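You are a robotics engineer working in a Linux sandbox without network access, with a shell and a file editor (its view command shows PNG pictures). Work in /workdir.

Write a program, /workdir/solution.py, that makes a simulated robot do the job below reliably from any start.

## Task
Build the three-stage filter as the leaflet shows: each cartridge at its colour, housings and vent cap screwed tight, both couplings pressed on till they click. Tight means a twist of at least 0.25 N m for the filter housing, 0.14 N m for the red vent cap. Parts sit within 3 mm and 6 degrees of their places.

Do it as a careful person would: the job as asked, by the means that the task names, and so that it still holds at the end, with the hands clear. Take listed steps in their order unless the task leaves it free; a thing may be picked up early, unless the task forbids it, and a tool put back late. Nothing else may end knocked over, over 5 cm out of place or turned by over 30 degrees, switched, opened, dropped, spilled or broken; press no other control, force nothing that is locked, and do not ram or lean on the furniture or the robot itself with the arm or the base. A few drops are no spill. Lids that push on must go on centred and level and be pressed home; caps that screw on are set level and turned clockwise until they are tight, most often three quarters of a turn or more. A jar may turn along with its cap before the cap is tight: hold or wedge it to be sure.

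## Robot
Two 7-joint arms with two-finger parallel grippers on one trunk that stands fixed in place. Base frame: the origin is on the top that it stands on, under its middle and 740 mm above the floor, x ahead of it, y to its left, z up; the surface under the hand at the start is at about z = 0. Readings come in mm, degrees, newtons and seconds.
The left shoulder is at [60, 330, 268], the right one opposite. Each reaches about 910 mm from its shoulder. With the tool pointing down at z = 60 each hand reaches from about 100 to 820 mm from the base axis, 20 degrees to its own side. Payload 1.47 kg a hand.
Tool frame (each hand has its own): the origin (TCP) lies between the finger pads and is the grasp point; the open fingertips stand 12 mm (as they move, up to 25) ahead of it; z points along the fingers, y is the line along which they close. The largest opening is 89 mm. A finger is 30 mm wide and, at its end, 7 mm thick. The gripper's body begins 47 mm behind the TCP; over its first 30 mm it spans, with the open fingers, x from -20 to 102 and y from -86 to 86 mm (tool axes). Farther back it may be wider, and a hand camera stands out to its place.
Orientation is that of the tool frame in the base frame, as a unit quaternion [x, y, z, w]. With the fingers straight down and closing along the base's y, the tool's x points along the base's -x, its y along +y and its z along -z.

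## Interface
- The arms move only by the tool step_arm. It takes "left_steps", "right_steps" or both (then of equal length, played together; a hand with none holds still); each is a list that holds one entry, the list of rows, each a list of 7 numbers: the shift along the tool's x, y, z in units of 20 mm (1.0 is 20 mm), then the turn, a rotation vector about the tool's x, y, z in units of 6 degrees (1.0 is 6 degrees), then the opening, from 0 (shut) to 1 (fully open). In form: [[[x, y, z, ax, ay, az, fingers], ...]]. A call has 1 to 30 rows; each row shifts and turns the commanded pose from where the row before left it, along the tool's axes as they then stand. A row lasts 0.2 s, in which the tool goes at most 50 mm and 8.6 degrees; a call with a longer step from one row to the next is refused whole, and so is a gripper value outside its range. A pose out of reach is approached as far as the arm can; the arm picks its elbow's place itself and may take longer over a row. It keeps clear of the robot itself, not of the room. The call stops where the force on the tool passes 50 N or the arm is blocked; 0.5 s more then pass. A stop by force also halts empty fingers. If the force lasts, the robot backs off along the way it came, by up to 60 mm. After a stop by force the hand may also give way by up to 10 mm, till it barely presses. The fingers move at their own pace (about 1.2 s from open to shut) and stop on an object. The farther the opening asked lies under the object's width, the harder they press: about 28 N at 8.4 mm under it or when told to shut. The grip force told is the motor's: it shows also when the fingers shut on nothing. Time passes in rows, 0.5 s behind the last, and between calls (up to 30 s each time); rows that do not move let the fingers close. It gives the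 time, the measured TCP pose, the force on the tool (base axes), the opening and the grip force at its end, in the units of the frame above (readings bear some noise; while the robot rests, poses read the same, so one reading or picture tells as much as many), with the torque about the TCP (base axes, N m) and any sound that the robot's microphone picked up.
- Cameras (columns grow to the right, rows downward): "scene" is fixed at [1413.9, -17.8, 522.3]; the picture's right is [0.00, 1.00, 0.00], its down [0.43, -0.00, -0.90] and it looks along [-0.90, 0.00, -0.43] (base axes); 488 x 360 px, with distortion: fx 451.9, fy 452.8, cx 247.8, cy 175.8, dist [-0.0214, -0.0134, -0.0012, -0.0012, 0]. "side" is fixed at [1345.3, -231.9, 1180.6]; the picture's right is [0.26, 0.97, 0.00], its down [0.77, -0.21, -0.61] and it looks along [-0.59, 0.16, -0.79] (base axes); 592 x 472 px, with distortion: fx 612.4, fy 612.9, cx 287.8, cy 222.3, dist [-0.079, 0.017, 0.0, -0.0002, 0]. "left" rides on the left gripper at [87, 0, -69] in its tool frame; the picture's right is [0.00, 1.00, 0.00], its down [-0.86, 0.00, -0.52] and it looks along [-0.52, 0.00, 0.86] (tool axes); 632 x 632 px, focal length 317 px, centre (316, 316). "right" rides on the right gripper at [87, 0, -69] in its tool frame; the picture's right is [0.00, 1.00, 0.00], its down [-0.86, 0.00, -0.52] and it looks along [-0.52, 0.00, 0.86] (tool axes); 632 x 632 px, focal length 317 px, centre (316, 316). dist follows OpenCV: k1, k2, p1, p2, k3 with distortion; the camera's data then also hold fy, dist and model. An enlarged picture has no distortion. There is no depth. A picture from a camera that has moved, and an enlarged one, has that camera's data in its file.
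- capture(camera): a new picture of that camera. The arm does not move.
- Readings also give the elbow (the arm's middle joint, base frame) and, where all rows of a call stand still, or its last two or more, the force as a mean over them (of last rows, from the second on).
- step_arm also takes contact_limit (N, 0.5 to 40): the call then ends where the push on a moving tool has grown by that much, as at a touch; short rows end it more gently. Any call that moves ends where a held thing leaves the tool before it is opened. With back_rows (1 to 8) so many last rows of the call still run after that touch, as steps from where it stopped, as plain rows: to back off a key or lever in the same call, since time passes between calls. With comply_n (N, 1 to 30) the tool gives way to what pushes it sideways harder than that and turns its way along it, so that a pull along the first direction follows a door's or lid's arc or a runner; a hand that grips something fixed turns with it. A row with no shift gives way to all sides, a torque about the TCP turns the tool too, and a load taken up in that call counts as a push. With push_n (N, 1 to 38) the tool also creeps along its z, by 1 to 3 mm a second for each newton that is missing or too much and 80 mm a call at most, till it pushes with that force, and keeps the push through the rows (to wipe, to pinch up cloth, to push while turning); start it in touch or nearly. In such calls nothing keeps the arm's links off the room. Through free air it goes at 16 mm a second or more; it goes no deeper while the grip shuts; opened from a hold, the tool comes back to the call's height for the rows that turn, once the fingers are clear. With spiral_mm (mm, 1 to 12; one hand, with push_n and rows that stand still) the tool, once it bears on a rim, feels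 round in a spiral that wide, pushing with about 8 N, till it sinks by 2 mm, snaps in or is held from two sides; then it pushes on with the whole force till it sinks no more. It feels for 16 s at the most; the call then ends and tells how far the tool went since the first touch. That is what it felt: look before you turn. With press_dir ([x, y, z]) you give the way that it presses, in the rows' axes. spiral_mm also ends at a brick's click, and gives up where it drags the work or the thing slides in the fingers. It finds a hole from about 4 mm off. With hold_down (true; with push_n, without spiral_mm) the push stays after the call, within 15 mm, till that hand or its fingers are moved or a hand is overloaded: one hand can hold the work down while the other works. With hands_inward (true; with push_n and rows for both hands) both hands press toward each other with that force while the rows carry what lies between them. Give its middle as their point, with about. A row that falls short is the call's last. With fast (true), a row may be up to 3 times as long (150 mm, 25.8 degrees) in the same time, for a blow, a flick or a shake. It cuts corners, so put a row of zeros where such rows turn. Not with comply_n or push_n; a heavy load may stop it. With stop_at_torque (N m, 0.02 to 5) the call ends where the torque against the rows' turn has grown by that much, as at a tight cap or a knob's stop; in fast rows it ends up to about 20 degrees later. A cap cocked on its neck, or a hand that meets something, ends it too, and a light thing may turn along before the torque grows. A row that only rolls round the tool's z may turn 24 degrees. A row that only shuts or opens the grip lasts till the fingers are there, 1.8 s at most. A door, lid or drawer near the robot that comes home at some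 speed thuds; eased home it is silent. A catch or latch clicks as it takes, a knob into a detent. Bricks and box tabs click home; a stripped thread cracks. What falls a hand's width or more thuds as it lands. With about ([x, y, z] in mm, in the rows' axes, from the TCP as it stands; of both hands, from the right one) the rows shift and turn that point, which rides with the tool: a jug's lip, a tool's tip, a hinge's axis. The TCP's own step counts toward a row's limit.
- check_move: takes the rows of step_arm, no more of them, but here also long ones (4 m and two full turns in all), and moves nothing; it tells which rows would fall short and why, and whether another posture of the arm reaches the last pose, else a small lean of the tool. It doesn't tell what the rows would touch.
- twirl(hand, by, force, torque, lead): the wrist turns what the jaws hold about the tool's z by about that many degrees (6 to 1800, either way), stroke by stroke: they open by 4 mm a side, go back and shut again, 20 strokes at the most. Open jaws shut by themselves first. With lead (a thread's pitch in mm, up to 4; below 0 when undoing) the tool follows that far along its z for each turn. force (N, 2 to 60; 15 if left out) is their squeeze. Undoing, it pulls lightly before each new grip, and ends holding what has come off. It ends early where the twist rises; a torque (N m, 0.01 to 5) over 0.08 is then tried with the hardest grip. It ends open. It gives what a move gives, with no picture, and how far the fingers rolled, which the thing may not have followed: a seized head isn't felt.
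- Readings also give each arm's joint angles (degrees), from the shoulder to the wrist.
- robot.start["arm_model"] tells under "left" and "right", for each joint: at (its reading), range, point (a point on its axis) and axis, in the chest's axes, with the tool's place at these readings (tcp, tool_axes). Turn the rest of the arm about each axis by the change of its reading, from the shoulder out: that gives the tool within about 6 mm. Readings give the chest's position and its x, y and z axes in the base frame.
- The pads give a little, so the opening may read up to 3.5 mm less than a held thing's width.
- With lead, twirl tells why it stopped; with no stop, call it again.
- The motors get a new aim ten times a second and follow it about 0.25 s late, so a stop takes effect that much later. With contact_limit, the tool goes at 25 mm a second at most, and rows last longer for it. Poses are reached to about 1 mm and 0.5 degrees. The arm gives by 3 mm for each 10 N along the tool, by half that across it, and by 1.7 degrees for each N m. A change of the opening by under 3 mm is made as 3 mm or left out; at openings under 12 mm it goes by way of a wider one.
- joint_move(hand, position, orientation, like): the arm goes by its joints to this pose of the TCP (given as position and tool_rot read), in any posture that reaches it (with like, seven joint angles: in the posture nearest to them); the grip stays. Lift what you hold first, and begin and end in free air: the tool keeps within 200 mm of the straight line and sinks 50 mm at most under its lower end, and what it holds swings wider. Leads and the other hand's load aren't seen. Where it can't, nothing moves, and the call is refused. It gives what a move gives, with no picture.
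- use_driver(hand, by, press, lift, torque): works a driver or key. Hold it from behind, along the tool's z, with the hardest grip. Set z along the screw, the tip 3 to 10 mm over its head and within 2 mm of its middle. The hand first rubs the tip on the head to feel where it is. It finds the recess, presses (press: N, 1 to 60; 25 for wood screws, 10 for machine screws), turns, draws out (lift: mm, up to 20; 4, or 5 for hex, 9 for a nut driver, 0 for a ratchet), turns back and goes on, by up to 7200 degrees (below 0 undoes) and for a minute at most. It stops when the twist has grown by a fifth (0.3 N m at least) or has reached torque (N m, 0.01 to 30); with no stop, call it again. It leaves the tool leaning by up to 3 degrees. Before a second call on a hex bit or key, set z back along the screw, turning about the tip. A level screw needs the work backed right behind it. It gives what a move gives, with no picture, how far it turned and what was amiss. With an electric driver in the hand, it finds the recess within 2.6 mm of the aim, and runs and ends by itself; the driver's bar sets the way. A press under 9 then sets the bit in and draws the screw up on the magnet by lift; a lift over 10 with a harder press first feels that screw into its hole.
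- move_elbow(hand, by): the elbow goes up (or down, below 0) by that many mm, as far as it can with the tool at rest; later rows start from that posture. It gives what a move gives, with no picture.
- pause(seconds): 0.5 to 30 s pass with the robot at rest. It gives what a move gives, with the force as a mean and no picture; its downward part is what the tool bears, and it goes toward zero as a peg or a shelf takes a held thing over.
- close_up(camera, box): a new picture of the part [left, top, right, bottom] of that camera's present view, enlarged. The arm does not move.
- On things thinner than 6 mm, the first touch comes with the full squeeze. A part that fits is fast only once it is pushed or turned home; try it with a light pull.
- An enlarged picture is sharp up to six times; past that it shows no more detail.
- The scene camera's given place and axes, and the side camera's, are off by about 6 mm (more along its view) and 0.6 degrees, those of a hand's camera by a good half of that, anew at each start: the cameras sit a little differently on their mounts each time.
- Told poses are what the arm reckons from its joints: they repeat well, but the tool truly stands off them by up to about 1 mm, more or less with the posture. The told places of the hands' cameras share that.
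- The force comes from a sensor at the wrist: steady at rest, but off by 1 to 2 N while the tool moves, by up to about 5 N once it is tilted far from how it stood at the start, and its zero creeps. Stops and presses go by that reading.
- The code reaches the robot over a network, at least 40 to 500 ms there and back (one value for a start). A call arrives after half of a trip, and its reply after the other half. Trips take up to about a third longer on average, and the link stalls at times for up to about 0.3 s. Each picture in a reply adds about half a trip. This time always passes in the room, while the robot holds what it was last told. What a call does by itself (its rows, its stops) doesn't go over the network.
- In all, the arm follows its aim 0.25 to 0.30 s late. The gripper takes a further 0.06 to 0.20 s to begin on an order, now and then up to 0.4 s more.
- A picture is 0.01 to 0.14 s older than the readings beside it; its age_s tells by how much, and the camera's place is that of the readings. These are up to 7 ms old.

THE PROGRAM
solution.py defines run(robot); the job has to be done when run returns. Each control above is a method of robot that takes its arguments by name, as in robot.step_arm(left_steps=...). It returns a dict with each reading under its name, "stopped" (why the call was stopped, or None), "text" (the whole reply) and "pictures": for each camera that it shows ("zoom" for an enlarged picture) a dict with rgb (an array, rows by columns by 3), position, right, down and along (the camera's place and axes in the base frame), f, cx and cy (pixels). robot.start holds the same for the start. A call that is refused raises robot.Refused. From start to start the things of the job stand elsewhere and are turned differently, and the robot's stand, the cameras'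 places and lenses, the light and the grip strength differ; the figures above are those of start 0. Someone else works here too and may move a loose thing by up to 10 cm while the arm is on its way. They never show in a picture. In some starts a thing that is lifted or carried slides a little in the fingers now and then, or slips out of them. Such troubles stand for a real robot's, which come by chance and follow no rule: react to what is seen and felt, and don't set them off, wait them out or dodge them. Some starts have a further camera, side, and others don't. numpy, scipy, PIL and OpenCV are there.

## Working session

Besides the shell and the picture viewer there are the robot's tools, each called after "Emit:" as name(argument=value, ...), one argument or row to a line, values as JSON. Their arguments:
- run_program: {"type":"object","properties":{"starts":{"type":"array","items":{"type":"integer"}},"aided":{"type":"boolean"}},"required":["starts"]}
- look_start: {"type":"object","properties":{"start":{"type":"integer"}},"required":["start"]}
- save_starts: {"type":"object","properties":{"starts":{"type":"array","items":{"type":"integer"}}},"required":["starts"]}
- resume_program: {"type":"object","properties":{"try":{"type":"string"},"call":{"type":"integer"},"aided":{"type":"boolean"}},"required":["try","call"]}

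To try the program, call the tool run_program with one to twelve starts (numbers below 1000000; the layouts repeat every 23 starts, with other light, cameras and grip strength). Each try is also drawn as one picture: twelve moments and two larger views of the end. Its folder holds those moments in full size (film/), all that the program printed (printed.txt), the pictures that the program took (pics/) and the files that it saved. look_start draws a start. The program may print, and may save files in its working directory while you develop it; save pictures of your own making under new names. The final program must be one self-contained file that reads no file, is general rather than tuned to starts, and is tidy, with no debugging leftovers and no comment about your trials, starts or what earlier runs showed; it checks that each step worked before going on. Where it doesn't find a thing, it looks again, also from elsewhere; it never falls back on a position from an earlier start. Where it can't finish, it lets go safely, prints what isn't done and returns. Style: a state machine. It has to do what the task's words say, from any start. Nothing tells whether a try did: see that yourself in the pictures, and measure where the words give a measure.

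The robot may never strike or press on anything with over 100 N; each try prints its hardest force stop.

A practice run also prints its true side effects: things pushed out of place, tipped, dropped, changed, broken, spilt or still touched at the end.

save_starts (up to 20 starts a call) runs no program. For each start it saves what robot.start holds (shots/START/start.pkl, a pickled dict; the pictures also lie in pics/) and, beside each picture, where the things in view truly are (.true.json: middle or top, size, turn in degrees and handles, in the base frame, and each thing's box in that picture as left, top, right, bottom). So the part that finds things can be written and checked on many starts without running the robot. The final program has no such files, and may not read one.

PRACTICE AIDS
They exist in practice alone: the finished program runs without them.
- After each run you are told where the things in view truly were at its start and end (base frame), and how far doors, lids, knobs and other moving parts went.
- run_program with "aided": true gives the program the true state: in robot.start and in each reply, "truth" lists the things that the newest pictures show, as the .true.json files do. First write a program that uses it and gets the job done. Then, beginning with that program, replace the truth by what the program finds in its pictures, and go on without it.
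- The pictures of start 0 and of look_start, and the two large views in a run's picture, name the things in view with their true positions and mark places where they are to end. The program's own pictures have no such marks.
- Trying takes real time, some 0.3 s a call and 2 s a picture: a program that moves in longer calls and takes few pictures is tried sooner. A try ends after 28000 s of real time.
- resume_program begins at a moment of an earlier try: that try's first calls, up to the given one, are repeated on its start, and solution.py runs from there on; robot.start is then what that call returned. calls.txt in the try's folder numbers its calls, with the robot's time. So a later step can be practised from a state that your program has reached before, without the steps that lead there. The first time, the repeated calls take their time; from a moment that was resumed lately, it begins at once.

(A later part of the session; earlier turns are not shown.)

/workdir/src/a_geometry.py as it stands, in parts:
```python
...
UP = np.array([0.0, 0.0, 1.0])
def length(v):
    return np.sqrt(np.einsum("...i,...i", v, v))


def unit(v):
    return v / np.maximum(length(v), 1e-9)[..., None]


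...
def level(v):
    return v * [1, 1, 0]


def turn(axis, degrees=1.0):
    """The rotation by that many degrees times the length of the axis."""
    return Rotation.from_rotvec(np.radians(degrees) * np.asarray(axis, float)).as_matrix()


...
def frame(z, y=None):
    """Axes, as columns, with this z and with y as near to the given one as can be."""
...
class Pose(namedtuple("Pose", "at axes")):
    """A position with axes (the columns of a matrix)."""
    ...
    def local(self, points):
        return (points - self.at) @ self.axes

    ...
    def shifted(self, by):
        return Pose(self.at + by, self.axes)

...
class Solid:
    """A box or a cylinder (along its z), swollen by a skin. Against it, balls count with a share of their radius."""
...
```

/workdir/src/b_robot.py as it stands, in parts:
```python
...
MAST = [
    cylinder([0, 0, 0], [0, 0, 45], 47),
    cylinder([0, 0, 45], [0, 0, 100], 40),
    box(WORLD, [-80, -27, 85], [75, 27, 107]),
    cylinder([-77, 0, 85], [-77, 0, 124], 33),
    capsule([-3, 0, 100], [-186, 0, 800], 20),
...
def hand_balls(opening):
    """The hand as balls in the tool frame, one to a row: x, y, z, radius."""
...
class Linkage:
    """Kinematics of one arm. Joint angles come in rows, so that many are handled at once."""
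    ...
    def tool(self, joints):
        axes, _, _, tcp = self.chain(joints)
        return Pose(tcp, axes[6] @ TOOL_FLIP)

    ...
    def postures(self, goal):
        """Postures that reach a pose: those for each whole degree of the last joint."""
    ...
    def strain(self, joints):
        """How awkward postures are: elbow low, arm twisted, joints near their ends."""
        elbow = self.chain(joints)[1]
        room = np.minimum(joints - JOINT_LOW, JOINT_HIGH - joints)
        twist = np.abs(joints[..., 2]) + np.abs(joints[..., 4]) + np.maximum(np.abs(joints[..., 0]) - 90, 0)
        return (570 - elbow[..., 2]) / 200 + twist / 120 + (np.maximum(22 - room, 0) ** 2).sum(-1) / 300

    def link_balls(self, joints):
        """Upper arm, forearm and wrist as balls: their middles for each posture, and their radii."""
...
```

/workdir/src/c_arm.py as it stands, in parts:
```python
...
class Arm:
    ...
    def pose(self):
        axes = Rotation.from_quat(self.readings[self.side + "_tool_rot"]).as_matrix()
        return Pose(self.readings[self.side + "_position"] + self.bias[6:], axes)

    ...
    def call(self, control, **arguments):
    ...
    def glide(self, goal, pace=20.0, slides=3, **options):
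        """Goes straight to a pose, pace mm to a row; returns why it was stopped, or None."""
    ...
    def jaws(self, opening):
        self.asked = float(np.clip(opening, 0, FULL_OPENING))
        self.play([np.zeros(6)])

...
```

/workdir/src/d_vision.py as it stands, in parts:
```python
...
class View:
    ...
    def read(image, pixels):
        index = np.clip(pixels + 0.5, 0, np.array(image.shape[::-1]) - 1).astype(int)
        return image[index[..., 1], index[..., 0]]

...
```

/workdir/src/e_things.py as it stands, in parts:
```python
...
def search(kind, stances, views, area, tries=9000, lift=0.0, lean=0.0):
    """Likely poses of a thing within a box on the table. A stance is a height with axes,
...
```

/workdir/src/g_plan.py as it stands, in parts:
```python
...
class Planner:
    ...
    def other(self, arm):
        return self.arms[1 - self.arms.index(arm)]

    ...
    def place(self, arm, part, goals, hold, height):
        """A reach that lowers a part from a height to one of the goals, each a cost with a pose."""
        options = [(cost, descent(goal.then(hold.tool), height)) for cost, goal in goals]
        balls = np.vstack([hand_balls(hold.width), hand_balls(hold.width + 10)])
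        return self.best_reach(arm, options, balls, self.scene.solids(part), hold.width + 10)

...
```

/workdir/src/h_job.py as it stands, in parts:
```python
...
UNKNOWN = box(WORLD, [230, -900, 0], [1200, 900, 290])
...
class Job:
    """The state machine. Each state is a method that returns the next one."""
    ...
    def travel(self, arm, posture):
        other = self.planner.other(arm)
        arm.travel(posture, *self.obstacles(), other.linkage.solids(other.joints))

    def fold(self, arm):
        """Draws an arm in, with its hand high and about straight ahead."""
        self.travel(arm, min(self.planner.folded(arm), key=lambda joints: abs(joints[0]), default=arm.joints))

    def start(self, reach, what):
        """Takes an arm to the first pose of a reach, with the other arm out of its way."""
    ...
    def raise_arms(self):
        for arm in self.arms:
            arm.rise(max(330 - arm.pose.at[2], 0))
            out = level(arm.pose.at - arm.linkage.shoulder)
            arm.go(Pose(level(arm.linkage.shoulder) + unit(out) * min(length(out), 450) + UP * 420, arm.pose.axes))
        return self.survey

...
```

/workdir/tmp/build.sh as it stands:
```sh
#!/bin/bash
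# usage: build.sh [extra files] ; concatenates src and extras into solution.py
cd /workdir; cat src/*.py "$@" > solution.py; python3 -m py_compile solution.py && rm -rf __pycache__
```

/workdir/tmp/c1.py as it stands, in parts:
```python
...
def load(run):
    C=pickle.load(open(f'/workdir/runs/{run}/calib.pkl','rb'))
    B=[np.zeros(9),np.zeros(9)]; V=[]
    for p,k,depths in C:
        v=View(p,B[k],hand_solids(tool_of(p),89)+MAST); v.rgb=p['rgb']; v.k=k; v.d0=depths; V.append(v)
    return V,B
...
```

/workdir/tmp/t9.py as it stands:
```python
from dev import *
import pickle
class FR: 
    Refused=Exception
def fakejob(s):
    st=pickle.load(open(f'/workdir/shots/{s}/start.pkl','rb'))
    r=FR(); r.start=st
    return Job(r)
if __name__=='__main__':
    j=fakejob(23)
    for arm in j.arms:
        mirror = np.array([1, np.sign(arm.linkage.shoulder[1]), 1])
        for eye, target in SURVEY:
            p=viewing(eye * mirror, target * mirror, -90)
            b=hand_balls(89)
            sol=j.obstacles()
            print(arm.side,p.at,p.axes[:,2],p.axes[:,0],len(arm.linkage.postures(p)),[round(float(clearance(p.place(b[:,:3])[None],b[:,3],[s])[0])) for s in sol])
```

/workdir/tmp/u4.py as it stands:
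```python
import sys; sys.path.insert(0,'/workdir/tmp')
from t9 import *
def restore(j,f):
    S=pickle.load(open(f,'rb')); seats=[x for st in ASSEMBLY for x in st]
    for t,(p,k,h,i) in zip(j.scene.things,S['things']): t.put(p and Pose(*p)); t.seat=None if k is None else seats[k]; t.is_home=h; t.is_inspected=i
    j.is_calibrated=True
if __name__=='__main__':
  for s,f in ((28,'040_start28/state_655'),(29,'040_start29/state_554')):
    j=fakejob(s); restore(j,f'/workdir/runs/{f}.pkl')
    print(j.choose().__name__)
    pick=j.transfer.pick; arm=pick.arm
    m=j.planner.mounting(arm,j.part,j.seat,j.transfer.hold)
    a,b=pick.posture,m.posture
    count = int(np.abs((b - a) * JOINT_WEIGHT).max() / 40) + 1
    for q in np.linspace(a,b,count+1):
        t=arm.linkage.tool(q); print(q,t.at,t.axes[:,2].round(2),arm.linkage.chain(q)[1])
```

Emit:
resume_program(
  try="080_start164",
  call=614,
)

```text
start 164: the program ran to its end; ended at 1518 s after 75 calls; force stops 1, the hardest at 64 N; side effects: none; picture: runs/083_start164/film.png
truly, at the start (base frame, mm): red seal ring middle [455.0, -114.0, 21.0], turned -4.0 degrees; white sediment cartridge middle [213.0, -120.0, 42.0], turned 8.0 degrees; red seal ring middle [540.0, -119.0, 21.0], turned -4.0 degrees; black carbon cartridge middle [343.0, -222.0, 42.0], turned -57.0 degrees; red seal ring middle [624.0, -124.0, 21.0], turned -4.0 degrees; orange ceramic cartridge middle [179.0, -246.0, 42.0], turned -153.0 degrees; filter housing middle [888.0, 122.0, 29.0], turned 88.0 degrees; filter housing middle [855.0, -180.0, 29.0], turned 21.0 degrees; filter housing middle [813.0, -45.0, 29.0], turned -111.0 degrees; blue hose coupling middle [280.0, -83.0, 13.0], turned -75.0 degrees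; green hose coupling middle [120.0, -59.0, 13.0], turned -12.0 degrees; red vent cap middle [700.0, -214.0, 10.0], turned -36.0 degrees; filter leaflet middle [539.0, 170.0, 133.0], turned 7.0 degrees; seal board middle [540.0, -119.0, 11.0], turned -4.0 degrees
truly, at the end (base frame, mm): red seal ring middle [590.0, -9.0, 37.0], turned -51.0 degrees; white sediment cartridge middle [410.0, -10.0, 93.0], turned 6.0 degrees; red seal ring middle [499.0, -10.0, 37.0], turned -93.0 degrees; black carbon cartridge middle [500.0, -11.0, 93.0], turned -57.0 degrees; red seal ring middle [409.0, -10.0, 37.0], turned -53.0 degrees; orange ceramic cartridge middle [590.0, -11.0, 93.0], turned 134.0 degrees; filter housing middle [878.0, 122.0, 29.0], turned 168.0 degrees; filter housing middle [500.0, -10.0, 96.0], turned -82.0 degrees; filter housing middle [410.0, -10.0, 96.0], turned 118.0 degrees; blue hose coupling middle [280.0, -83.0, 13.0], turned -75.0 degrees; green hose coupling middle [120.0, -59.0, 13.0], turned -12.0 degrees; red vent cap middle [657.0, 10.0, 56.0], turned 61.0 degrees
probe 300 750 tcp [300. 626. 749.] wrist [324. 381. 668.] elbow [  3. 290. 557.] [-27. -23.  11. 107.  76. -60. -90.] [-1.  -1.4 -1.5] [0.09, -0.02, -0.05] the force on the tool changed by as much as was as []
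   F [-0.5 -6.9 -1.4] T [-0.13  0.05  0.08] point [291. 630. 731.]
probe 300 820 tcp [300. 710. 819.] wrist [322. 460. 757.] elbow [ 61. 324. 566.] [ -33.  -11.    5.   80.   85.  -47. -105.] [ 0.  -0.5 -0.6] [0.05, -0.04, -0.01]  []
probe 360 820 tcp [360. 710. 820.] wrist [380. 460. 762.] elbow [114. 352. 560.] [ -27.    1.    5.   66.   84.  -52. -109.] [-0.1 -0.7 -0.9] [0.08, -0.05, -0.01]  []
probe 360 750 tcp [359. 639. 750.] wrist [383. 395. 670.] elbow [ 55. 324. 566.] [-17. -11.   4.  97.  73. -65. -91.] [-0.4 -1.2 -1. ] [0.06, -0.03, -0.01] the force on the tool changed by as much as was as []
   F [-2.7 -7.1 -3. ] T [-0.32  0.13 -0.04] point [370. 652. 710.]
probe 420 750 tcp [420. 710. 750.] wrist [443. 469. 662.] elbow [170. 284. 541.] [-131.  -22.   89.   81.   94.  -39.  -85.] [-0.2 -0.7 -0.8] [0.07, -0.05, -0.03]  []
probe 420 680 tcp [420. 710. 680.] wrist [432. 481. 560.] elbow [167. 253. 535.] [-121.  -26.   80.  103.   76.  -40.  -57.] [-0.1 -0.7 -0.8] [0.06, -0.04, -0.02]  []
probe 360 680 tcp [360. 584. 679.] wrist [381. 348. 576.] elbow [ 80. 174. 521.] [-82. -37.  53. 117.  91. -45. -72.] [ 1.2 -1.3 -0.4] [0.04, -0.04, -0.01] the force on the tool changed by as much as was as []
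   F [ 2.  -1.9  0.4] T [-0.05  0.02  0.03] point [353. 577. 673.]
probe 300 680 tcp [300. 567. 680.] wrist [322. 330. 581.] elbow [ 29. 152. 505.] [-69. -45.  41. 126.  92. -43. -76.] [-1.  -1.3 -0.9] [0.01, -0.04, -0.05] the force on the tool changed by as much as was as []
   F [-1.4 -6.8 -2.4] T [ 0.08 -0.02 -0.04] point [304. 563. 690.]
probe 240 680 tcp [240. 710. 679.] wrist [247. 484. 554.] elbow [ 11. 224. 542.] [-59. -33.  13. 133.  52. -40. -50.] [-0.2 -0.5 -0.4] [0.03, -0.03, -0.04]  []
probe 240 750 tcp [238. 647. 749.] wrist [262. 406. 662.] elbow [ 13. 197. 530.] [-63. -38.  22. 116.  86. -35. -85.] [-2.7 -0.4 -0.5] [0.02, -0.01, -0.02] the force on the tool changed by as much as was as []
   F [-5.  -6.5 -1.5] T [-0.18  0.05  0.12] point [228. 660. 729.]
probe 240 820 tcp [240. 710. 819.] wrist [261. 459. 759.] elbow [ 41. 272. 559.] [ -58.  -21.   15.   88.   96.  -34. -107.] [ 0.1 -0.3  0.2] [-0.02, -0.03, -0.02]  []
```

```bash
cd /workdir/tmp; cat > x12.py <<'EOF'
from u4 import *
import glob,re
L={s:Linkage(s) for s in('left','right')}; B=hand_balls(60)
P={'left':np.array([320,615,690.]),'right':np.array([320,-615,690.])}
def gap(s,Q):
    l,r=L[s].link_balls(Q); t=L[s].tool(Q); pts=t.at[:,None]+B[:,:3]@np.swapaxes(t.axes,1,2)
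    return np.minimum((length(l-P[s])-r).min(1),(length(pts-P[s])-B[:,3]).min(1))
for f in sorted(glob.glob('/workdir/runs/0[4-8]*/log.txt')):
    last={}; out=[]
    for line in open(f):
        m=re.search(r'#(\d+) joint_move (\w+) \[([^\]]*)\] \[',line)
        if not m: continue
        q=np.array(m[3].split(),float)
        if len(q)!=7: continue
        s=m[2]
        if s in last:
            g=gap(s,np.linspace(last[s],q,8)).min()
            if g<45: out.append(f'{s[0]}#{m[1]}:{g:.0f}')
        last[s]=q
    if out: print(f.split('/')[3],*out)
EOF
python3 x12.py; cd ..; for s in 164 108; do cat runs/0*_start$s/pics/*scene.json 2>/dev/null | head -c 400; echo; done; python3 - <<'EOF'
import pickle,numpy as np
for s in range(0,40):
    try: st=pickle.load(open(f'/workdir/shots/{s}/start.pkl','rb'))
    except: continue
    print(s,{c:np.round(p['position']).tolist() for c,p in st['pictures'].items() if c in('scene','side')})
EOF
```

```text
044_start38 l#33:42
051_start31 r#37:27
051_start38 l#33:42
057_start66 l#674:24 l#675:1
059_start77 r#37:28
066_start100 r#37:27
066_start107 l#33:40
066_start108 l#647:12 l#650:5
070_start130 l#33:41
079_start153 l#33:40
079_start158 l#752:24 l#753:1
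080_start164 l#614:40 l#631:5
{"position": [1648.8, -595.7, 589.5], "right": [0.4184, 0.9083, 0.0], "down": [0.3241, -0.1493, -0.9342], "along": [-0.8485, 0.3908, -0.3569], "f": 481.2, "cx": 247.8, "cy": 175.8, "fy": 482.1, "dist": [-0.0214, -0.0134, -0.0012, -0.0012, 0], "model": "radial", "age_s": 0.052}{"position": [1648.8, -595.7, 589.5], "right": [0.4184, 0.9083, 0.0], "down": [0.3241, -0.1493, -0.9342], "along": [-0.8485
{"position": [1310.6, -344.0, 565.2], "right": [0.2571, 0.9664, 0.0], "down": [0.4744, -0.1262, -0.8712], "along": [-0.8419, 0.224, -0.4909], "f": 427.9, "cx": 247.8, "cy": 175.8, "fy": 428.8, "dist": [-0.0214, -0.0134, -0.0012, -0.0012, 0], "model": "radial", "age_s": 0.029}
0 {'scene': [1414.0, -18.0, 522.0], 'side': [1345.0, -232.0, 1181.0]}
1 {'scene': [1354.0, -906.0, 673.0], 'side': [-319.0, -151.0, 675.0]}
2 {'scene': [1192.0, 719.0, 364.0], 'side': [1001.0, 383.0, 926.0]}
3 {'scene': [1365.0, -500.0, 334.0], 'side': [1047.0, -345.0, 938.0]}
4 {'scene': [1269.0, -458.0, 575.0], 'side': [1512.0, -1113.0, 1075.0]}
5 {'scene': [1312.0, -365.0, 520.0], 'side': [1301.0, -492.0, 1106.0]}
6 {'scene': [1453.0, -952.0, 561.0], 'side': [1174.0, -362.0, 865.0]}
7 {'scene': [1013.0, -601.0, 398.0], 'side': [1021.0, -527.0, 1097.0]}
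8 {'scene': [-466.0, 334.0, 414.0], 'side': [-914.0, 146.0, 1363.0]}
9 {'scene': [1424.0, -481.0, 351.0], 'side': [1220.0, -218.0, 888.0]}
10 {'scene': [1394.0, -457.0, 401.0], 'side': [1040.0, -382.0, 949.0]}
11 {'scene': [1574.0, -523.0, 626.0], 'side': [-165.0, -316.0, 768.0]}
12 {'scene': [1336.0, -377.0, 337.0], 'side': [1463.0, -393.0, 924.0]}
13 {'scene': [1517.0, -593.0, 537.0], 'side': [1014.0, 27.0, 858.0]}
14 {'scene': [993.0, -1255.0, 619.0], 'side': [630.0, -1668.0, 1074.0]}
15 {'scene': [363.0, 1472.0, 500.0], 'side': [870.0, 568.0, 718.0]}
16 {'scene': [1331.0, -430.0, 435.0], 'side': [1314.0, -466.0, 1116.0]}
17 {'scene': [1596.0, 525.0, 551.0], 'side': [1012.0, 302.0, 894.0]}
18 {'scene': [1123.0, -567.0, 439.0], 'side': [1101.0, -613.0, 1082.0]}
19 {'scene': [789.0, -1050.0, 399.0], 'side': [854.0, -270.0, 958.0]}
20 {'scene': [1419.0, -314.0, 378.0], 'side': [-150.0, -408.0, 781.0]}
21 {'scene': [1344.0, -690.0, 517.0], 'side': [1897.0, -818.0, 1098.0]}
22 {'scene': [1441.0, -868.0, 542.0], 'side': [1004.0, -853.0, 1082.0]}
23 {'scene': [1392.0, -303.0, 461.0], 'side': [1888.0, -432.0, 1125.0]}
24 {'scene': [1130.0, -672.0, 541.0], 'side': [906.0, -945.0, 1049.0]}
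25 {'scene': [1426.0, 966.0, 454.0], 'side': [1308.0, 548.0, 1084.0]}
26 {'scene': [1342.0, -346.0, 577.0], 'side': [2069.0, -1033.0, 1446.0]}
27 {'scene': [1312.0, -492.0, 412.0], 'side': [1308.0, -708.0, 982.0]}
28 {'scene': [1261.0, -597.0, 419.0], 'side': [1536.0, -941.0, 1235.0]}
29 {'scene': [1363.0, -555.0, 334.0], 'side': [1690.0, -796.0, 1247.0]}
30 {'scene': [1215.0, -148.0, 440.0], 'side': [-282.0, -200.0, 590.0]}
31 {'scene': [-988.0, 95.0, 454.0], 'side': [918.0, -596.0, 704.0]}
32 {'scene': [1372.0, -397.0, 609.0], 'side': [1271.0, -388.0, 1282.0]}
33 {'scene': [1342.0, -466.0, 546.0], 'side': [1766.0, -853.0, 1108.0]}
34 {'scene': [-305.0, -364.0, 505.0], 'side': [1084.0, -185.0, 868.0]}
35 {'scene': [1374.0, -147.0, 336.0], 'side': [1064.0, -141.0, 884.0]}
36 {'scene': [1206.0, -442.0, 472.0], 'side': [-268.0, -383.0, 621.0]}
37 {'scene': [450.0, -1510.0, 486.0], 'side': [762.0, -1583.0, 1141.0]}
38 {'scene': [373.0, 1421.0, 646.0], 'side': [913.0, 1447.0, 1108.0]}
39 {'scene': [1299.0, -373.0, 573.0], 'side': [1528.0, -663.0, 1405.0]}
```

```bash
cd /workdir; cat > tmp/z_probe.py <<'EOF'
def run(robot):
    np.set_printoptions(precision=1,suppress=True)
    S=dict(robot.start); j=Job(robot); j.raise_arms()
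    for A in j.arms:
        m=np.array([1,1 if A.side=='left' else -1,1]); S=A.readings
        j.fold(A); A.jaws(0)
        sets=[([0,1,0],[1,0,0],[(x,480.,z) for x,z in ((320,690),(290,690),(260,690),(350,690),(380,690),(320,660),(320,630),(320,720),(320,750),(320,780))],230),
              ([0,0,1],[0,1,0],[(x,y,560.) for x,y in ((320,570),(320,600),(320,630),(320,660),(320,690))],200)]
        if A.side=='right': sets=[([0,1,0],[1,0,0],[(320,480.,690),(220,480.,690),(420,480.,690)],240)]
        for z,y,spots,d in sets:
            z=np.array(z)*m; axes=frame(z,y); g=Pose(np.array(spots[0])*m,axes)
            Q=np.vstack([A.linkage.postures(Pose(g.at,axes@turn(UP,r))) for r in(0,180)]); q=Q[(A.linkage.strain(Q)+length(Q-A.joints)/200).argmin()]
            try:
                A.travel(q,[Solid(Pose(np.array([320,615,690.])*m,np.eye(3)),np.zeros(3),skin=50)]+MAST+[UNKNOWN])
            except Setback as e: print(e); continue
            axes=A.aim.axes
            for s in spots:
                g=Pose(np.array(s)*m,axes); st=A.glide(g,20.)
                if st: print('way',st[-100:])
                A.call('pause',seconds=0.5); f0=A.force; t0=np.array(S[A.side+'_torque'])
                st=A.glide(g.shifted(z*d),5.,contact_limit=5)
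                if st:
                    tip=A.pose.at+z*24; A.glide(A.aim.shifted(z*3),1.); A.call('pause',seconds=0.5); F=A.force-f0; T=np.array(S[A.side+'_torque'])-t0
                    print(A.side,z,'tip',tip.round(),'F',F,'T',1000*T,st[-130:-100])
                else: print(A.side,z,s,'free')
                A.glide(g,20.)
EOF
tmp/build.sh tmp/z_probe.py
```

```text
(no output)
```

Emit:
run_program(
  starts=[0,8],
  aided=true,
)

```text
start 0: the program ran to its end; ended at 356 s after 138 calls; force stops 0; side effects: none; picture: runs/084_start0/film.png
truly, at the start (base frame, mm): red seal ring middle [430.0, -57.0, 21.0], turned -6.0 degrees; white sediment cartridge middle [168.0, -73.0, 42.0], turned 154.0 degrees; red seal ring middle [515.0, -66.0, 21.0], turned -6.0 degrees; black carbon cartridge middle [345.0, -19.0, 42.0], turned 165.0 degrees; red seal ring middle [599.0, -75.0, 21.0], turned -6.0 degrees; orange ceramic cartridge middle [247.0, -98.0, 42.0], turned -162.0 degrees; filter housing middle [857.0, 59.0, 29.0], turned -76.0 degrees; filter housing middle [871.0, -83.0, 29.0], turned -77.0 degrees; filter housing middle [745.0, -193.0, 29.0], turned 42.0 degrees; blue hose coupling middle [197.0, 36.0, 13.0], turned 46.0 degrees; green hose coupling middle [188.0, 241.0, 13.0], turned -109.0 degrees; red vent cap middle [600.0, -209.0, 10.0], turned -119.0 degrees; filter leaflet middle [615.0, 300.0, 133.0], turned 12.0 degrees; seal board middle [515.0, -66.0, 11.0], turned -6.0 degrees
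truly, at the end (base frame, mm): red seal ring middle [430.0, -57.0, 21.0], turned -6.0 degrees; white sediment cartridge middle [168.0, -73.0, 42.0], turned 154.0 degrees; red seal ring middle [515.0, -66.0, 21.0], turned -6.0 degrees; black carbon cartridge middle [345.0, -19.0, 42.0], turned 165.0 degrees; red seal ring middle [599.0, -75.0, 21.0], turned -6.0 degrees; orange ceramic cartridge middle [247.0, -98.0, 42.0], turned -162.0 degrees; filter housing middle [857.0, 59.0, 29.0], turned -76.0 degrees; filter housing middle [871.0, -83.0, 29.0], turned -77.0 degrees; filter housing middle [745.0, -193.0, 29.0], turned 42.0 degrees; blue hose coupling middle [197.0, 36.0, 13.0], turned 46.0 degrees; green hose coupling middle [188.0, 241.0, 13.0], turned -109.0 degrees; red vent cap middle [600.0, -209.0, 10.0], turned -119.0 degrees
left [0 1 0] tip [320. 631. 690.] F [-2.2 -6.7 -1.4] T [-50.   0.  30.] the force on the tool changed 
left [0 1 0] tip [289. 686. 689.] F [ -6.7 -10.1  -7.1] T [ 280.  140. -430.] the force on the tool changed 
left [0 1 0] tip [260. 707. 690.] F [-3.  -6.5 -2.9] T [ 250.  -50. -400.] the force on the tool changed 
left [0 1 0] tip [349. 628. 691.] F [ 0.  -5.7 -0.7] T [-70.   0.  60.] the force on the tool changed 
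left [0 1 0] tip [380. 688. 690.] F [-0.5 -6.2  0.7] T [-40.  40. 250.] the force on the tool changed 
left [0 1 0] tip [320. 698. 660.] F [-3.4 -7.2 -2.9] T [ 260.  -10. -350.] the force on the tool changed 
left [0 1 0] (320, 480.0, 630) free
left [0 1 0] tip [320. 693. 721.] F [ 2.9 -6.3  4.6] T [-230.   90.  250.] the force on the tool changed 
left [0 1 0] (320, 480.0, 750) free
way out of reach
left [0 1 0] tip [320. 683. 777.] F [ 0.   0.2 -0.2] T [ 40. -10.   0.] 
left [0 0 1] (320, 570, 560.0) free
left [0 0 1] tip [320. 600. 746.] F [-2.8 -1.4 -6.8] T [-230.  150.  100.] the force on the tool changed 
left [0 0 1] tip [320. 630. 683.] F [-1.3 -0.9 -3. ] T [ 20. 130. -30.] the force on the tool changed 
left [0 0 1] tip [320. 660. 685.] F [-1.  -0.9 -8.6] T [ 40.  80. -30.] the force on the tool changed 
left [0 0 1] tip [320. 690. 688.] F [-1.  -0.6 -8.8] T [100.  70. -30.] the force on the tool changed 
right [ 0 -1  0] (320, 480.0, 690) free
right [ 0 -1  0] (220, 480.0, 690) free
right [ 0 -1  0] (420, 480.0, 690) free

start 8: the program ran to its end; ended at 274 s after 83 calls; force stops 1, the hardest at 51 N; side effects: none; picture: runs/084_start8/film.png
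truly, at the start (base frame, mm): red seal ring middle [84.0, -197.0, 21.0], turned -41.0 degrees; white sediment cartridge middle [44.0, 132.0, 42.0], turned -12.0 degrees; red seal ring middle [148.0, -254.0, 21.0], turned -41.0 degrees; black carbon cartridge middle [84.0, -45.0, 42.0], turned 65.0 degrees; red seal ring middle [212.0, -310.0, 21.0], turned -41.0 degrees; orange ceramic cartridge middle [-39.0, -78.0, 42.0], turned -85.0 degrees; filter housing middle [604.0, -293.0, 29.0], turned 72.0 degrees; filter housing middle [548.0, -419.0, 29.0], turned -62.0 degrees; filter housing middle [431.0, -496.0, 29.0], turned -119.0 degrees; blue hose coupling middle [114.0, 46.0, 13.0], turned -129.0 degrees; green hose coupling middle [130.0, 162.0, 13.0], turned -20.0 degrees; red vent cap middle [354.0, -323.0, 10.0], turned -78.0 degrees; filter leaflet middle [449.0, -4.0, 133.0], turned -55.0 degrees
truly, at the end (base frame, mm): red seal ring middle [84.0, -197.0, 21.0], turned -41.0 degrees; white sediment cartridge middle [44.0, 132.0, 42.0], turned -12.0 degrees; red seal ring middle [148.0, -254.0, 21.0], turned -41.0 degrees; black carbon cartridge middle [84.0, -45.0, 42.0], turned 65.0 degrees; red seal ring middle [212.0, -310.0, 21.0], turned -41.0 degrees; orange ceramic cartridge middle [-39.0, -78.0, 42.0], turned -85.0 degrees; filter housing middle [604.0, -293.0, 29.0], turned 72.0 degrees; filter housing middle [548.0, -419.0, 29.0], turned -62.0 degrees; filter housing middle [431.0, -496.0, 29.0], turned -119.0 degrees; blue hose coupling middle [114.0, 46.0, 13.0], turned -129.0 degrees; green hose coupling middle [130.0, 162.0, 13.0], turned -20.0 degrees; red vent cap middle [354.0, -323.0, 10.0], turned -78.0 degrees
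left [0 1 0] (320, 480.0, 690) free
left [0 1 0] (290, 480.0, 690) free
left [0 1 0] (260, 480.0, 690) free
left [0 1 0] (350, 480.0, 690) free
left [0 1 0] (380, 480.0, 690) free
left [0 1 0] (320, 480.0, 660) free
left [0 1 0] (320, 480.0, 630) free
left [0 1 0] (320, 480.0, 720) free
left [0 1 0] (320, 480.0, 750) free
way out of reach
left [0 1 0] tip [320. 688. 776.] F [-0.2 -0.1 -0.1] T [ 10.   0. -30.] 
the left arm was stopped: stopped (left hand): the force on the tool passed its limit at 51 N (the readings are from after the stop); the commanded pose is now the measured one
right [ 0 -1  0] (320, 480.0, 690) free
right [ 0 -1  0] (220, 480.0, 690) free
right [ 0 -1  0] (420, 480.0, 690) free
```

```bash
cd /workdir; python3 - <<'EOF'
import glob,re,numpy as np
seen={}
for f in sorted(glob.glob('runs/0[4-8]*/log.txt')):
    s=int(re.search(r'start(\d+)',f)[1]); m=re.findall(r'manifold \[([^\]]*)\] (\S+)',open(f).read())
    if m: seen[s%23]=(s,np.array(m[-1][0].split(),float),float(m[-1][1]))
for k in sorted(seen):
    s,p,b=seen[k]; c,sn=np.cos(np.radians(b)),np.sin(np.radians(b))
    print(k,s,p,b,(p[:2]+[-175*c-605*sn,-175*sn+605*c]).round())
EOF
tail -5 runs/084_start8/calls.txt; cat runs/084_start8/printed.txt | tail -8
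```

```text
0 23 [499.2  40.    0. ] -0.07 [325. 645.]
1 70 [450.1  39.6   0. ] 0.03 [275. 645.]
2 117 [500.2  10.    0. ] -179.96 [ 676. -595.]
3 164 [500.  -10.4   0. ] 0.01 [325. 595.]
4 96 [499.6  -9.7   0. ] 0.02 [324. 595.]
5 74 [500.7 -10.2   0. ] -0.03 [326. 595.]
6 75 [500.6  -9.5   0. ] -0.01 [326. 596.]
7 30 [449.1  40.    0. ] -0.12 [275. 645.]
8 100 [ 311.  -184.3    0. ] -44.94 [614. 368.]
9 55 [450.4  40.1   0. ] -0.01 [276. 645.]
10 56 [500.9 -10.5   0. ] 0.03 [326. 594.]
11 149 [450.5  40.1   0. ] -0.02 [276. 645.]
12 58 [449.6  39.3   0. ] -0.03 [275. 644.]
13 59 [449.2  39.6   0. ] 0.03 [274. 645.]
14 37 [ 346.6 -148.6    0. ] -44.98 [650. 403.]
15 153 [275.5 148.7   0. ] -135.08 [ 827. -156.]
16 108 [450.4  -9.8   0. ] 0.02 [275. 595.]
17 109 [499.9   9.5   0. ] -179.95 [ 675. -595.]
18 64 [449.5  40.4   0. ] -0.0 [274. 645.]
19 134 [ 346.8 -148.     0. ] -45.0 [651. 404.]
20 158 [449.3  40.    0. ] 0.02 [274. 645.]
21 67 [499.9 -10.6   0. ] -0.05 [325. 595.]
22 68 [500.1 -10.1   0. ] -0.02 [325. 595.]
79 257.3 s step_arm
80 258.7 s pause
81 265.6 s step_arm
82 270.4 s step_arm
83 273.7 s step_arm
left [0 1 0] (320, 480.0, 720) free
left [0 1 0] (320, 480.0, 750) free
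way out of reach
left [0 1 0] tip [320. 688. 776.] F [-0.2 -0.1 -0.1] T [ 10.   0. -30.] 
the left arm was stopped: stopped (left hand): the force on the tool passed its limit at 51 N (the readings are from after the stop); the commanded pose is now the measured one
right [ 0 -1  0] (320, 480.0, 690) free
right [ 0 -1  0] (220, 480.0, 690) free
right [ 0 -1  0] (420, 480.0, 690) free
```

View /workdir/runs/084_start8/film.png

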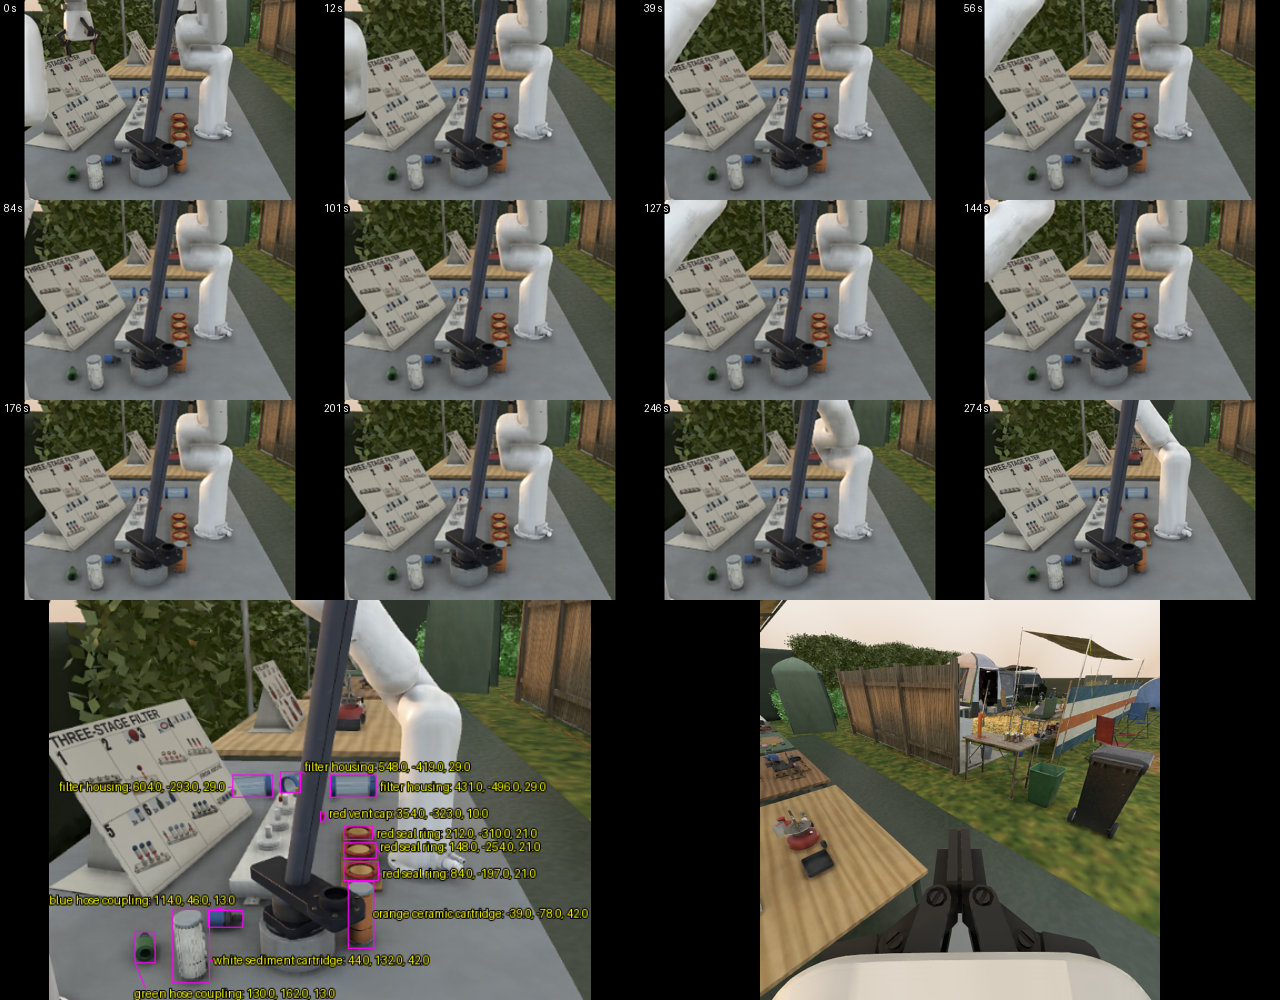

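```bash
cd /workdir; grep -n joint_move runs/084_start8/calls.txt | tr '\n' ';'; cat > tmp/z_probe.py <<'EOF'
def run(robot):
    np.set_printoptions(precision=1,suppress=True)
    j=Job(robot); j.raise_arms()
    T={t['name']:t for t in robot.start['truth']}; lf=[t for n,t in T.items() if 'leaflet' in n]
    c=np.array(lf[0]['centre']) if lf else np.array([449,-4,0])
    cands={8:([311,-184.3,0],-45),2:([500,10,0],180),15:([275.5,148.7,0],-135),1:([450,40,0],0)}
    at,b=min(cands.values(),key=lambda v:length(level(np.array(v[0])+turn(UP,v[1])@[50,200,0]-c)))
    M=Pose(np.array(at,float),turn(UP,b)); P=M.place([-165,630,705]); print(at,b,P)
    A=j.arms[0 if P[1]>0 else 1]; j.fold(A); j.fold(j.planner.other(A)); A.jaws(0); S=A.readings
    ball=[Solid(Pose(P,np.eye(3)),np.zeros(3),skin=60)]
    out=unit(level(P-A.linkage.shoulder)); side=np.cross(UP,out)
    for z,offs in ((unit(out+0.5*UP),[0*UP,40*side,-40*side]),(UP,[0*UP,40*side,-40*side,-40*out])):
        axes=frame(z,side); g=Pose(P-z*130,axes)
        Q=np.vstack([A.linkage.postures(Pose(g.at,axes@turn(UP,r))) for r in(0,180)])
        if not len(Q): print('no posture'); continue
        q=Q[(A.linkage.strain(Q)+length(Q-A.joints)/200).argmin()]
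        try: A.travel(q,ball+MAST+[UNKNOWN])
        except Setback as e: print(e,A.joints,A.pose.at); continue
        axes=A.aim.axes
        for o in offs:
            g=Pose(P-z*130+o,axes); st=A.glide(g,20.)
            if st: print('way',st[-100:])
            A.call('pause',seconds=0.5); f0=A.force; t0=np.array(S[A.side+'_torque'])
            st=A.glide(g.shifted(z*170),5.,contact_limit=5)
            tip=M.local(A.pose.at+z*24)
            if st and 'force' in st:
                A.glide(A.aim.shifted(z*3),1.); A.call('pause',seconds=0.5); F=A.force-f0; Tq=np.array(S[A.side+'_torque'])-t0
                print(A.side,'dir',z@M.axes,'tip',tip.round(),'F',F@M.axes,'T',1000*Tq@M.axes)
            else: print(A.side,z@M.axes,'free to',tip.round(),st)
            A.glide(g,20.)
EOF
tmp/build.sh tmp/z_probe.py
```

```text
5:5 9.5 s joint_move;6:6 12.0 s joint_move;8:8 16.3 s joint_move;9:9 21.7 s joint_move;62:62 201.4 s joint_move;63:63 202.8 s joint_move;64:64 205.3 s joint_move;65:65 207.8 s joint_move;67:67 212.1 s joint_move;68:68 217.8 s joint_move;
```

Emit:
run_program(
  starts=[8,2,15,1],
  aided=true,
)

```text
start 8: the program ran to its end; ended at 65 s after 28 calls; force stops 0; side effects: none; picture: runs/085_start8/film.png
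truly, at the start (base frame, mm): red seal ring middle [84.0, -197.0, 21.0], turned -41.0 degrees; white sediment cartridge middle [44.0, 132.0, 42.0], turned -12.0 degrees; red seal ring middle [148.0, -254.0, 21.0], turned -41.0 degrees; black carbon cartridge middle [84.0, -45.0, 42.0], turned 65.0 degrees; red seal ring middle [212.0, -310.0, 21.0], turned -41.0 degrees; orange ceramic cartridge middle [-39.0, -78.0, 42.0], turned -85.0 degrees; filter housing middle [604.0, -293.0, 29.0], turned 72.0 degrees; filter housing middle [548.0, -419.0, 29.0], turned -62.0 degrees; filter housing middle [431.0, -496.0, 29.0], turned -119.0 degrees; blue hose coupling middle [114.0, 46.0, 13.0], turned -129.0 degrees; green hose coupling middle [130.0, 162.0, 13.0], turned -20.0 degrees; red vent cap middle [354.0, -323.0, 10.0], turned -78.0 degrees; filter leaflet middle [449.0, -4.0, 133.0], turned -55.0 degrees
truly, at the end (base frame, mm): red seal ring middle [84.0, -197.0, 21.0], turned -41.0 degrees; white sediment cartridge middle [44.0, 132.0, 42.0], turned -12.0 degrees; red seal ring middle [148.0, -254.0, 21.0], turned -41.0 degrees; black carbon cartridge middle [84.0, -45.0, 42.0], turned 65.0 degrees; red seal ring middle [212.0, -310.0, 21.0], turned -41.0 degrees; orange ceramic cartridge middle [-39.0, -78.0, 42.0], turned -85.0 degrees; filter housing middle [604.0, -293.0, 29.0], turned 72.0 degrees; filter housing middle [548.0, -419.0, 29.0], turned -62.0 degrees; filter housing middle [431.0, -496.0, 29.0], turned -119.0 degrees; blue hose coupling middle [114.0, 46.0, 13.0], turned -129.0 degrees; green hose coupling middle [130.0, 162.0, 13.0], turned -20.0 degrees; red vent cap middle [354.0, -323.0, 10.0], turned -78.0 degrees
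[275.5, 148.7, 0] -135 [ 837.6 -180.1  705. ]
right [-0.7  0.5  0.4] free to [-173.  636.  710.] out of reach
right [-0.7  0.5  0.4] free to [-200.  604.  713.] out of reach
right [-0.7  0.5  0.4] free to [-150.  669.  709.] out of reach
no posture

start 2: the program ran to its end; ended at 65 s after 33 calls; force stops 1, the hardest at 79 N; side effects: none; picture: runs/085_start2/film.png
truly, at the start (base frame, mm): red seal ring middle [599.0, 151.0, 21.0], turned -161.0 degrees; white sediment cartridge middle [877.0, 76.0, 42.0], turned 177.0 degrees; red seal ring middle [518.0, 123.0, 21.0], turned -161.0 degrees; black carbon cartridge middle [668.0, 257.0, 42.0], turned -149.0 degrees; red seal ring middle [438.0, 96.0, 21.0], turned -161.0 degrees; orange ceramic cartridge middle [748.0, 137.0, 42.0], turned 112.0 degrees; filter housing middle [208.0, -166.0, 29.0], turned -85.0 degrees; filter housing middle [164.0, -14.0, 29.0], turned -47.0 degrees; filter housing middle [278.0, 122.0, 29.0], turned 172.0 degrees; blue hose coupling middle [798.0, 201.0, 13.0], turned -100.0 degrees; green hose coupling middle [741.0, -96.0, 24.0], turned -178.0 degrees; red vent cap middle [389.0, 278.0, 10.0], turned -46.0 degrees; filter leaflet middle [495.0, -149.0, 133.0], turned 175.0 degrees; seal board middle [518.0, 123.0, 11.0], turned -161.0 degrees
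truly, at the end (base frame, mm): red seal ring middle [599.0, 151.0, 21.0], turned -161.0 degrees; white sediment cartridge middle [877.0, 76.0, 42.0], turned 177.0 degrees; red seal ring middle [518.0, 123.0, 21.0], turned -161.0 degrees; black carbon cartridge middle [668.0, 257.0, 42.0], turned -149.0 degrees; red seal ring middle [438.0, 96.0, 21.0], turned -161.0 degrees; orange ceramic cartridge middle [748.0, 137.0, 42.0], turned 112.0 degrees; filter housing middle [208.0, -166.0, 29.0], turned -85.0 degrees; filter housing middle [164.0, -14.0, 29.0], turned -47.0 degrees; filter housing middle [278.0, 122.0, 29.0], turned 172.0 degrees; blue hose coupling middle [798.0, 201.0, 13.0], turned -100.0 degrees; green hose coupling middle [741.0, -96.0, 24.0], turned -178.0 degrees; red vent cap middle [389.0, 278.0, 10.0], turned -46.0 degrees
[500, 10, 0] 180 [ 665. -620.  705.]
right dir [-0.8  0.4  0.4] tip [-174.  635.  713.] F [ 3.2 -0.9  1.4] T [ 20.  90. -20.]
right dir [-0.8  0.4  0.4] tip [-165.  582.  694.] F [ 1.6 -5.7 -1.3] T [-50. -80.  80.]
right dir [-0.8  0.4  0.4] tip [-197.  691.  732.] F [ 9.  -1.1 -4.8] T [ 200. -190.  430.]
the right arm was stopped: stopped (right hand): the force on the tool passed its limit at 79 N (the readings are from after the stop); the commanded pose is now the measured one [ -15.9   30.1  -25.6   79.6 -109.1   58.    12.7] [ 566.5 -874.5  501.7]

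start 15: the program ran to its end; ended at 67 s after 32 calls; force stops 0; side effects: none; picture: runs/085_start15/film.png
truly, at the start (base frame, mm): red seal ring middle [234.0, 364.0, 21.0], turned -129.0 degrees; white sediment cartridge middle [509.0, 470.0, 42.0], turned 140.0 degrees; red seal ring middle [180.0, 298.0, 21.0], turned -129.0 degrees; black carbon cartridge middle [318.0, 468.0, 42.0], turned -7.0 degrees; red seal ring middle [127.0, 232.0, 21.0], turned -129.0 degrees; orange ceramic cartridge middle [408.0, 376.0, 42.0], turned -155.0 degrees; filter housing middle [153.0, -94.0, 57.0], turned -132.0 degrees; filter housing middle [-92.0, 146.0, 29.0], turned -119.0 degrees; filter housing middle [65.0, 95.0, 29.0], turned -30.0 degrees; blue hose coupling middle [442.0, 433.0, 13.0], turned 55.0 degrees; green hose coupling middle [574.0, 433.0, 24.0], turned -101.0 degrees; red vent cap middle [130.0, 130.0, 10.0], turned -23.0 degrees; filter leaflet middle [430.0, 28.0, 133.0], turned -144.0 degrees
truly, at the end (base frame, mm): red seal ring middle [234.0, 364.0, 21.0], turned -129.0 degrees; white sediment cartridge middle [509.0, 470.0, 42.0], turned 140.0 degrees; red seal ring middle [180.0, 298.0, 21.0], turned -129.0 degrees; black carbon cartridge middle [318.0, 468.0, 42.0], turned -7.0 degrees; red seal ring middle [127.0, 232.0, 21.0], turned -129.0 degrees; orange ceramic cartridge middle [408.0, 376.0, 42.0], turned -155.0 degrees; filter housing middle [153.0, -94.0, 57.0], turned -132.0 degrees; filter housing middle [-92.0, 146.0, 29.0], turned -119.0 degrees; filter housing middle [65.0, 95.0, 29.0], turned -30.0 degrees; blue hose coupling middle [442.0, 433.0, 13.0], turned 55.0 degrees; green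 hose coupling middle [574.0, 433.0, 24.0], turned -101.0 degrees; red vent cap middle [130.0, 130.0, 10.0], turned -23.0 degrees
[275.5, 148.7, 0] -135 [ 837.6 -180.1  705. ]
right dir [-0.7  0.5  0.4] tip [-154.  622.  700.] F [ 2.2 -0.4  2.2] T [42.4 28.3 40. ]
right dir [-0.7  0.5  0.4] tip [-173.  585.  697.] F [ 1.4 -4.5 -1.3] T [ 21.2  -7.1 120. ]
right [-0.7  0.5  0.4] free to [-154.  671.  712.] out of reach
no posture

start 1: the program ran to its end; ended at 116 s after 64 calls; force stops 0; side effects: none; picture: runs/085_start1/film.png
truly, at the start (base frame, mm): red seal ring middle [402.0, -98.0, 21.0], turned 9.0 degrees; white sediment cartridge middle [177.0, -152.0, 42.0], turned 141.0 degrees; red seal ring middle [486.0, -85.0, 21.0], turned 9.0 degrees; black carbon cartridge middle [272.0, -47.0, 42.0], turned 92.0 degrees; red seal ring middle [570.0, -72.0, 21.0], turned 9.0 degrees; orange ceramic cartridge middle [266.0, -237.0, 42.0], turned -71.0 degrees; filter housing middle [842.0, 13.0, 29.0], turned 83.0 degrees; filter housing middle [756.0, -208.0, 29.0], turned -91.0 degrees; filter housing middle [665.0, -130.0, 29.0], turned 94.0 degrees; blue hose coupling middle [196.0, -95.0, 13.0], turned -177.0 degrees; green hose coupling middle [135.0, 201.0, 13.0], turned -27.0 degrees; red vent cap middle [589.0, -179.0, 10.0], turned 139.0 degrees; filter leaflet middle [484.0, 281.0, 133.0], turned -19.0 degrees; seal board middle [486.0, -85.0, 11.0], turned 9.0 degrees
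truly, at the end (base frame, mm): red seal ring middle [402.0, -98.0, 21.0], turned 9.0 degrees; white sediment cartridge middle [177.0, -152.0, 42.0], turned 141.0 degrees; red seal ring middle [486.0, -85.0, 21.0], turned 9.0 degrees; black carbon cartridge middle [272.0, -47.0, 42.0], turned 92.0 degrees; red seal ring middle [570.0, -72.0, 21.0], turned 9.0 degrees; orange ceramic cartridge middle [266.0, -237.0, 42.0], turned -71.0 degrees; filter housing middle [842.0, 13.0, 29.0], turned 83.0 degrees; filter housing middle [756.0, -208.0, 29.0], turned -91.0 degrees; filter housing middle [665.0, -130.0, 29.0], turned 94.0 degrees; blue hose coupling middle [196.0, -95.0, 13.0], turned -177.0 degrees; green hose coupling middle [135.0, 201.0, 13.0], turned -27.0 degrees; red vent cap middle [589.0, -179.0, 10.0], turned 139.0 degrees
[450, 40, 0] 0 [285. 670. 705.]
left dir [0.5 0.7 0.4] tip [-185.  599.  686.] F [-4.1 -5.  -5.5] T [-10. -50.  10.]
left dir [0.5 0.7 0.4] tip [-207.  641.  698.] F [-4.8 -3.5 -5.2] T [ 10. -60.  20.]
left dir [0.5 0.7 0.4] tip [-136.  599.  701.] F [ 0.3 -3.7  1.2] T [-30. -10.  30.]
left dir [0. 0. 1.] tip [-166.  630.  683.] F [-0.4 -0.4 -9. ] T [ 90.  20. -10.]
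left dir [0. 0. 1.] tip [-198.  652.  700.] F [-1.3 -1.2 -8.8] T [  0. 110. -20.]
left dir [0. 0. 1.] tip [-131.  608.  740.] F [ 2.   1.6 -6.7] T [ -40. -270.  -80.]
left dir [0. 0. 1.] tip [-187.  597.  690.] F [-2.5 -1.5 -6.9] T [-30.  70.  20.]
```

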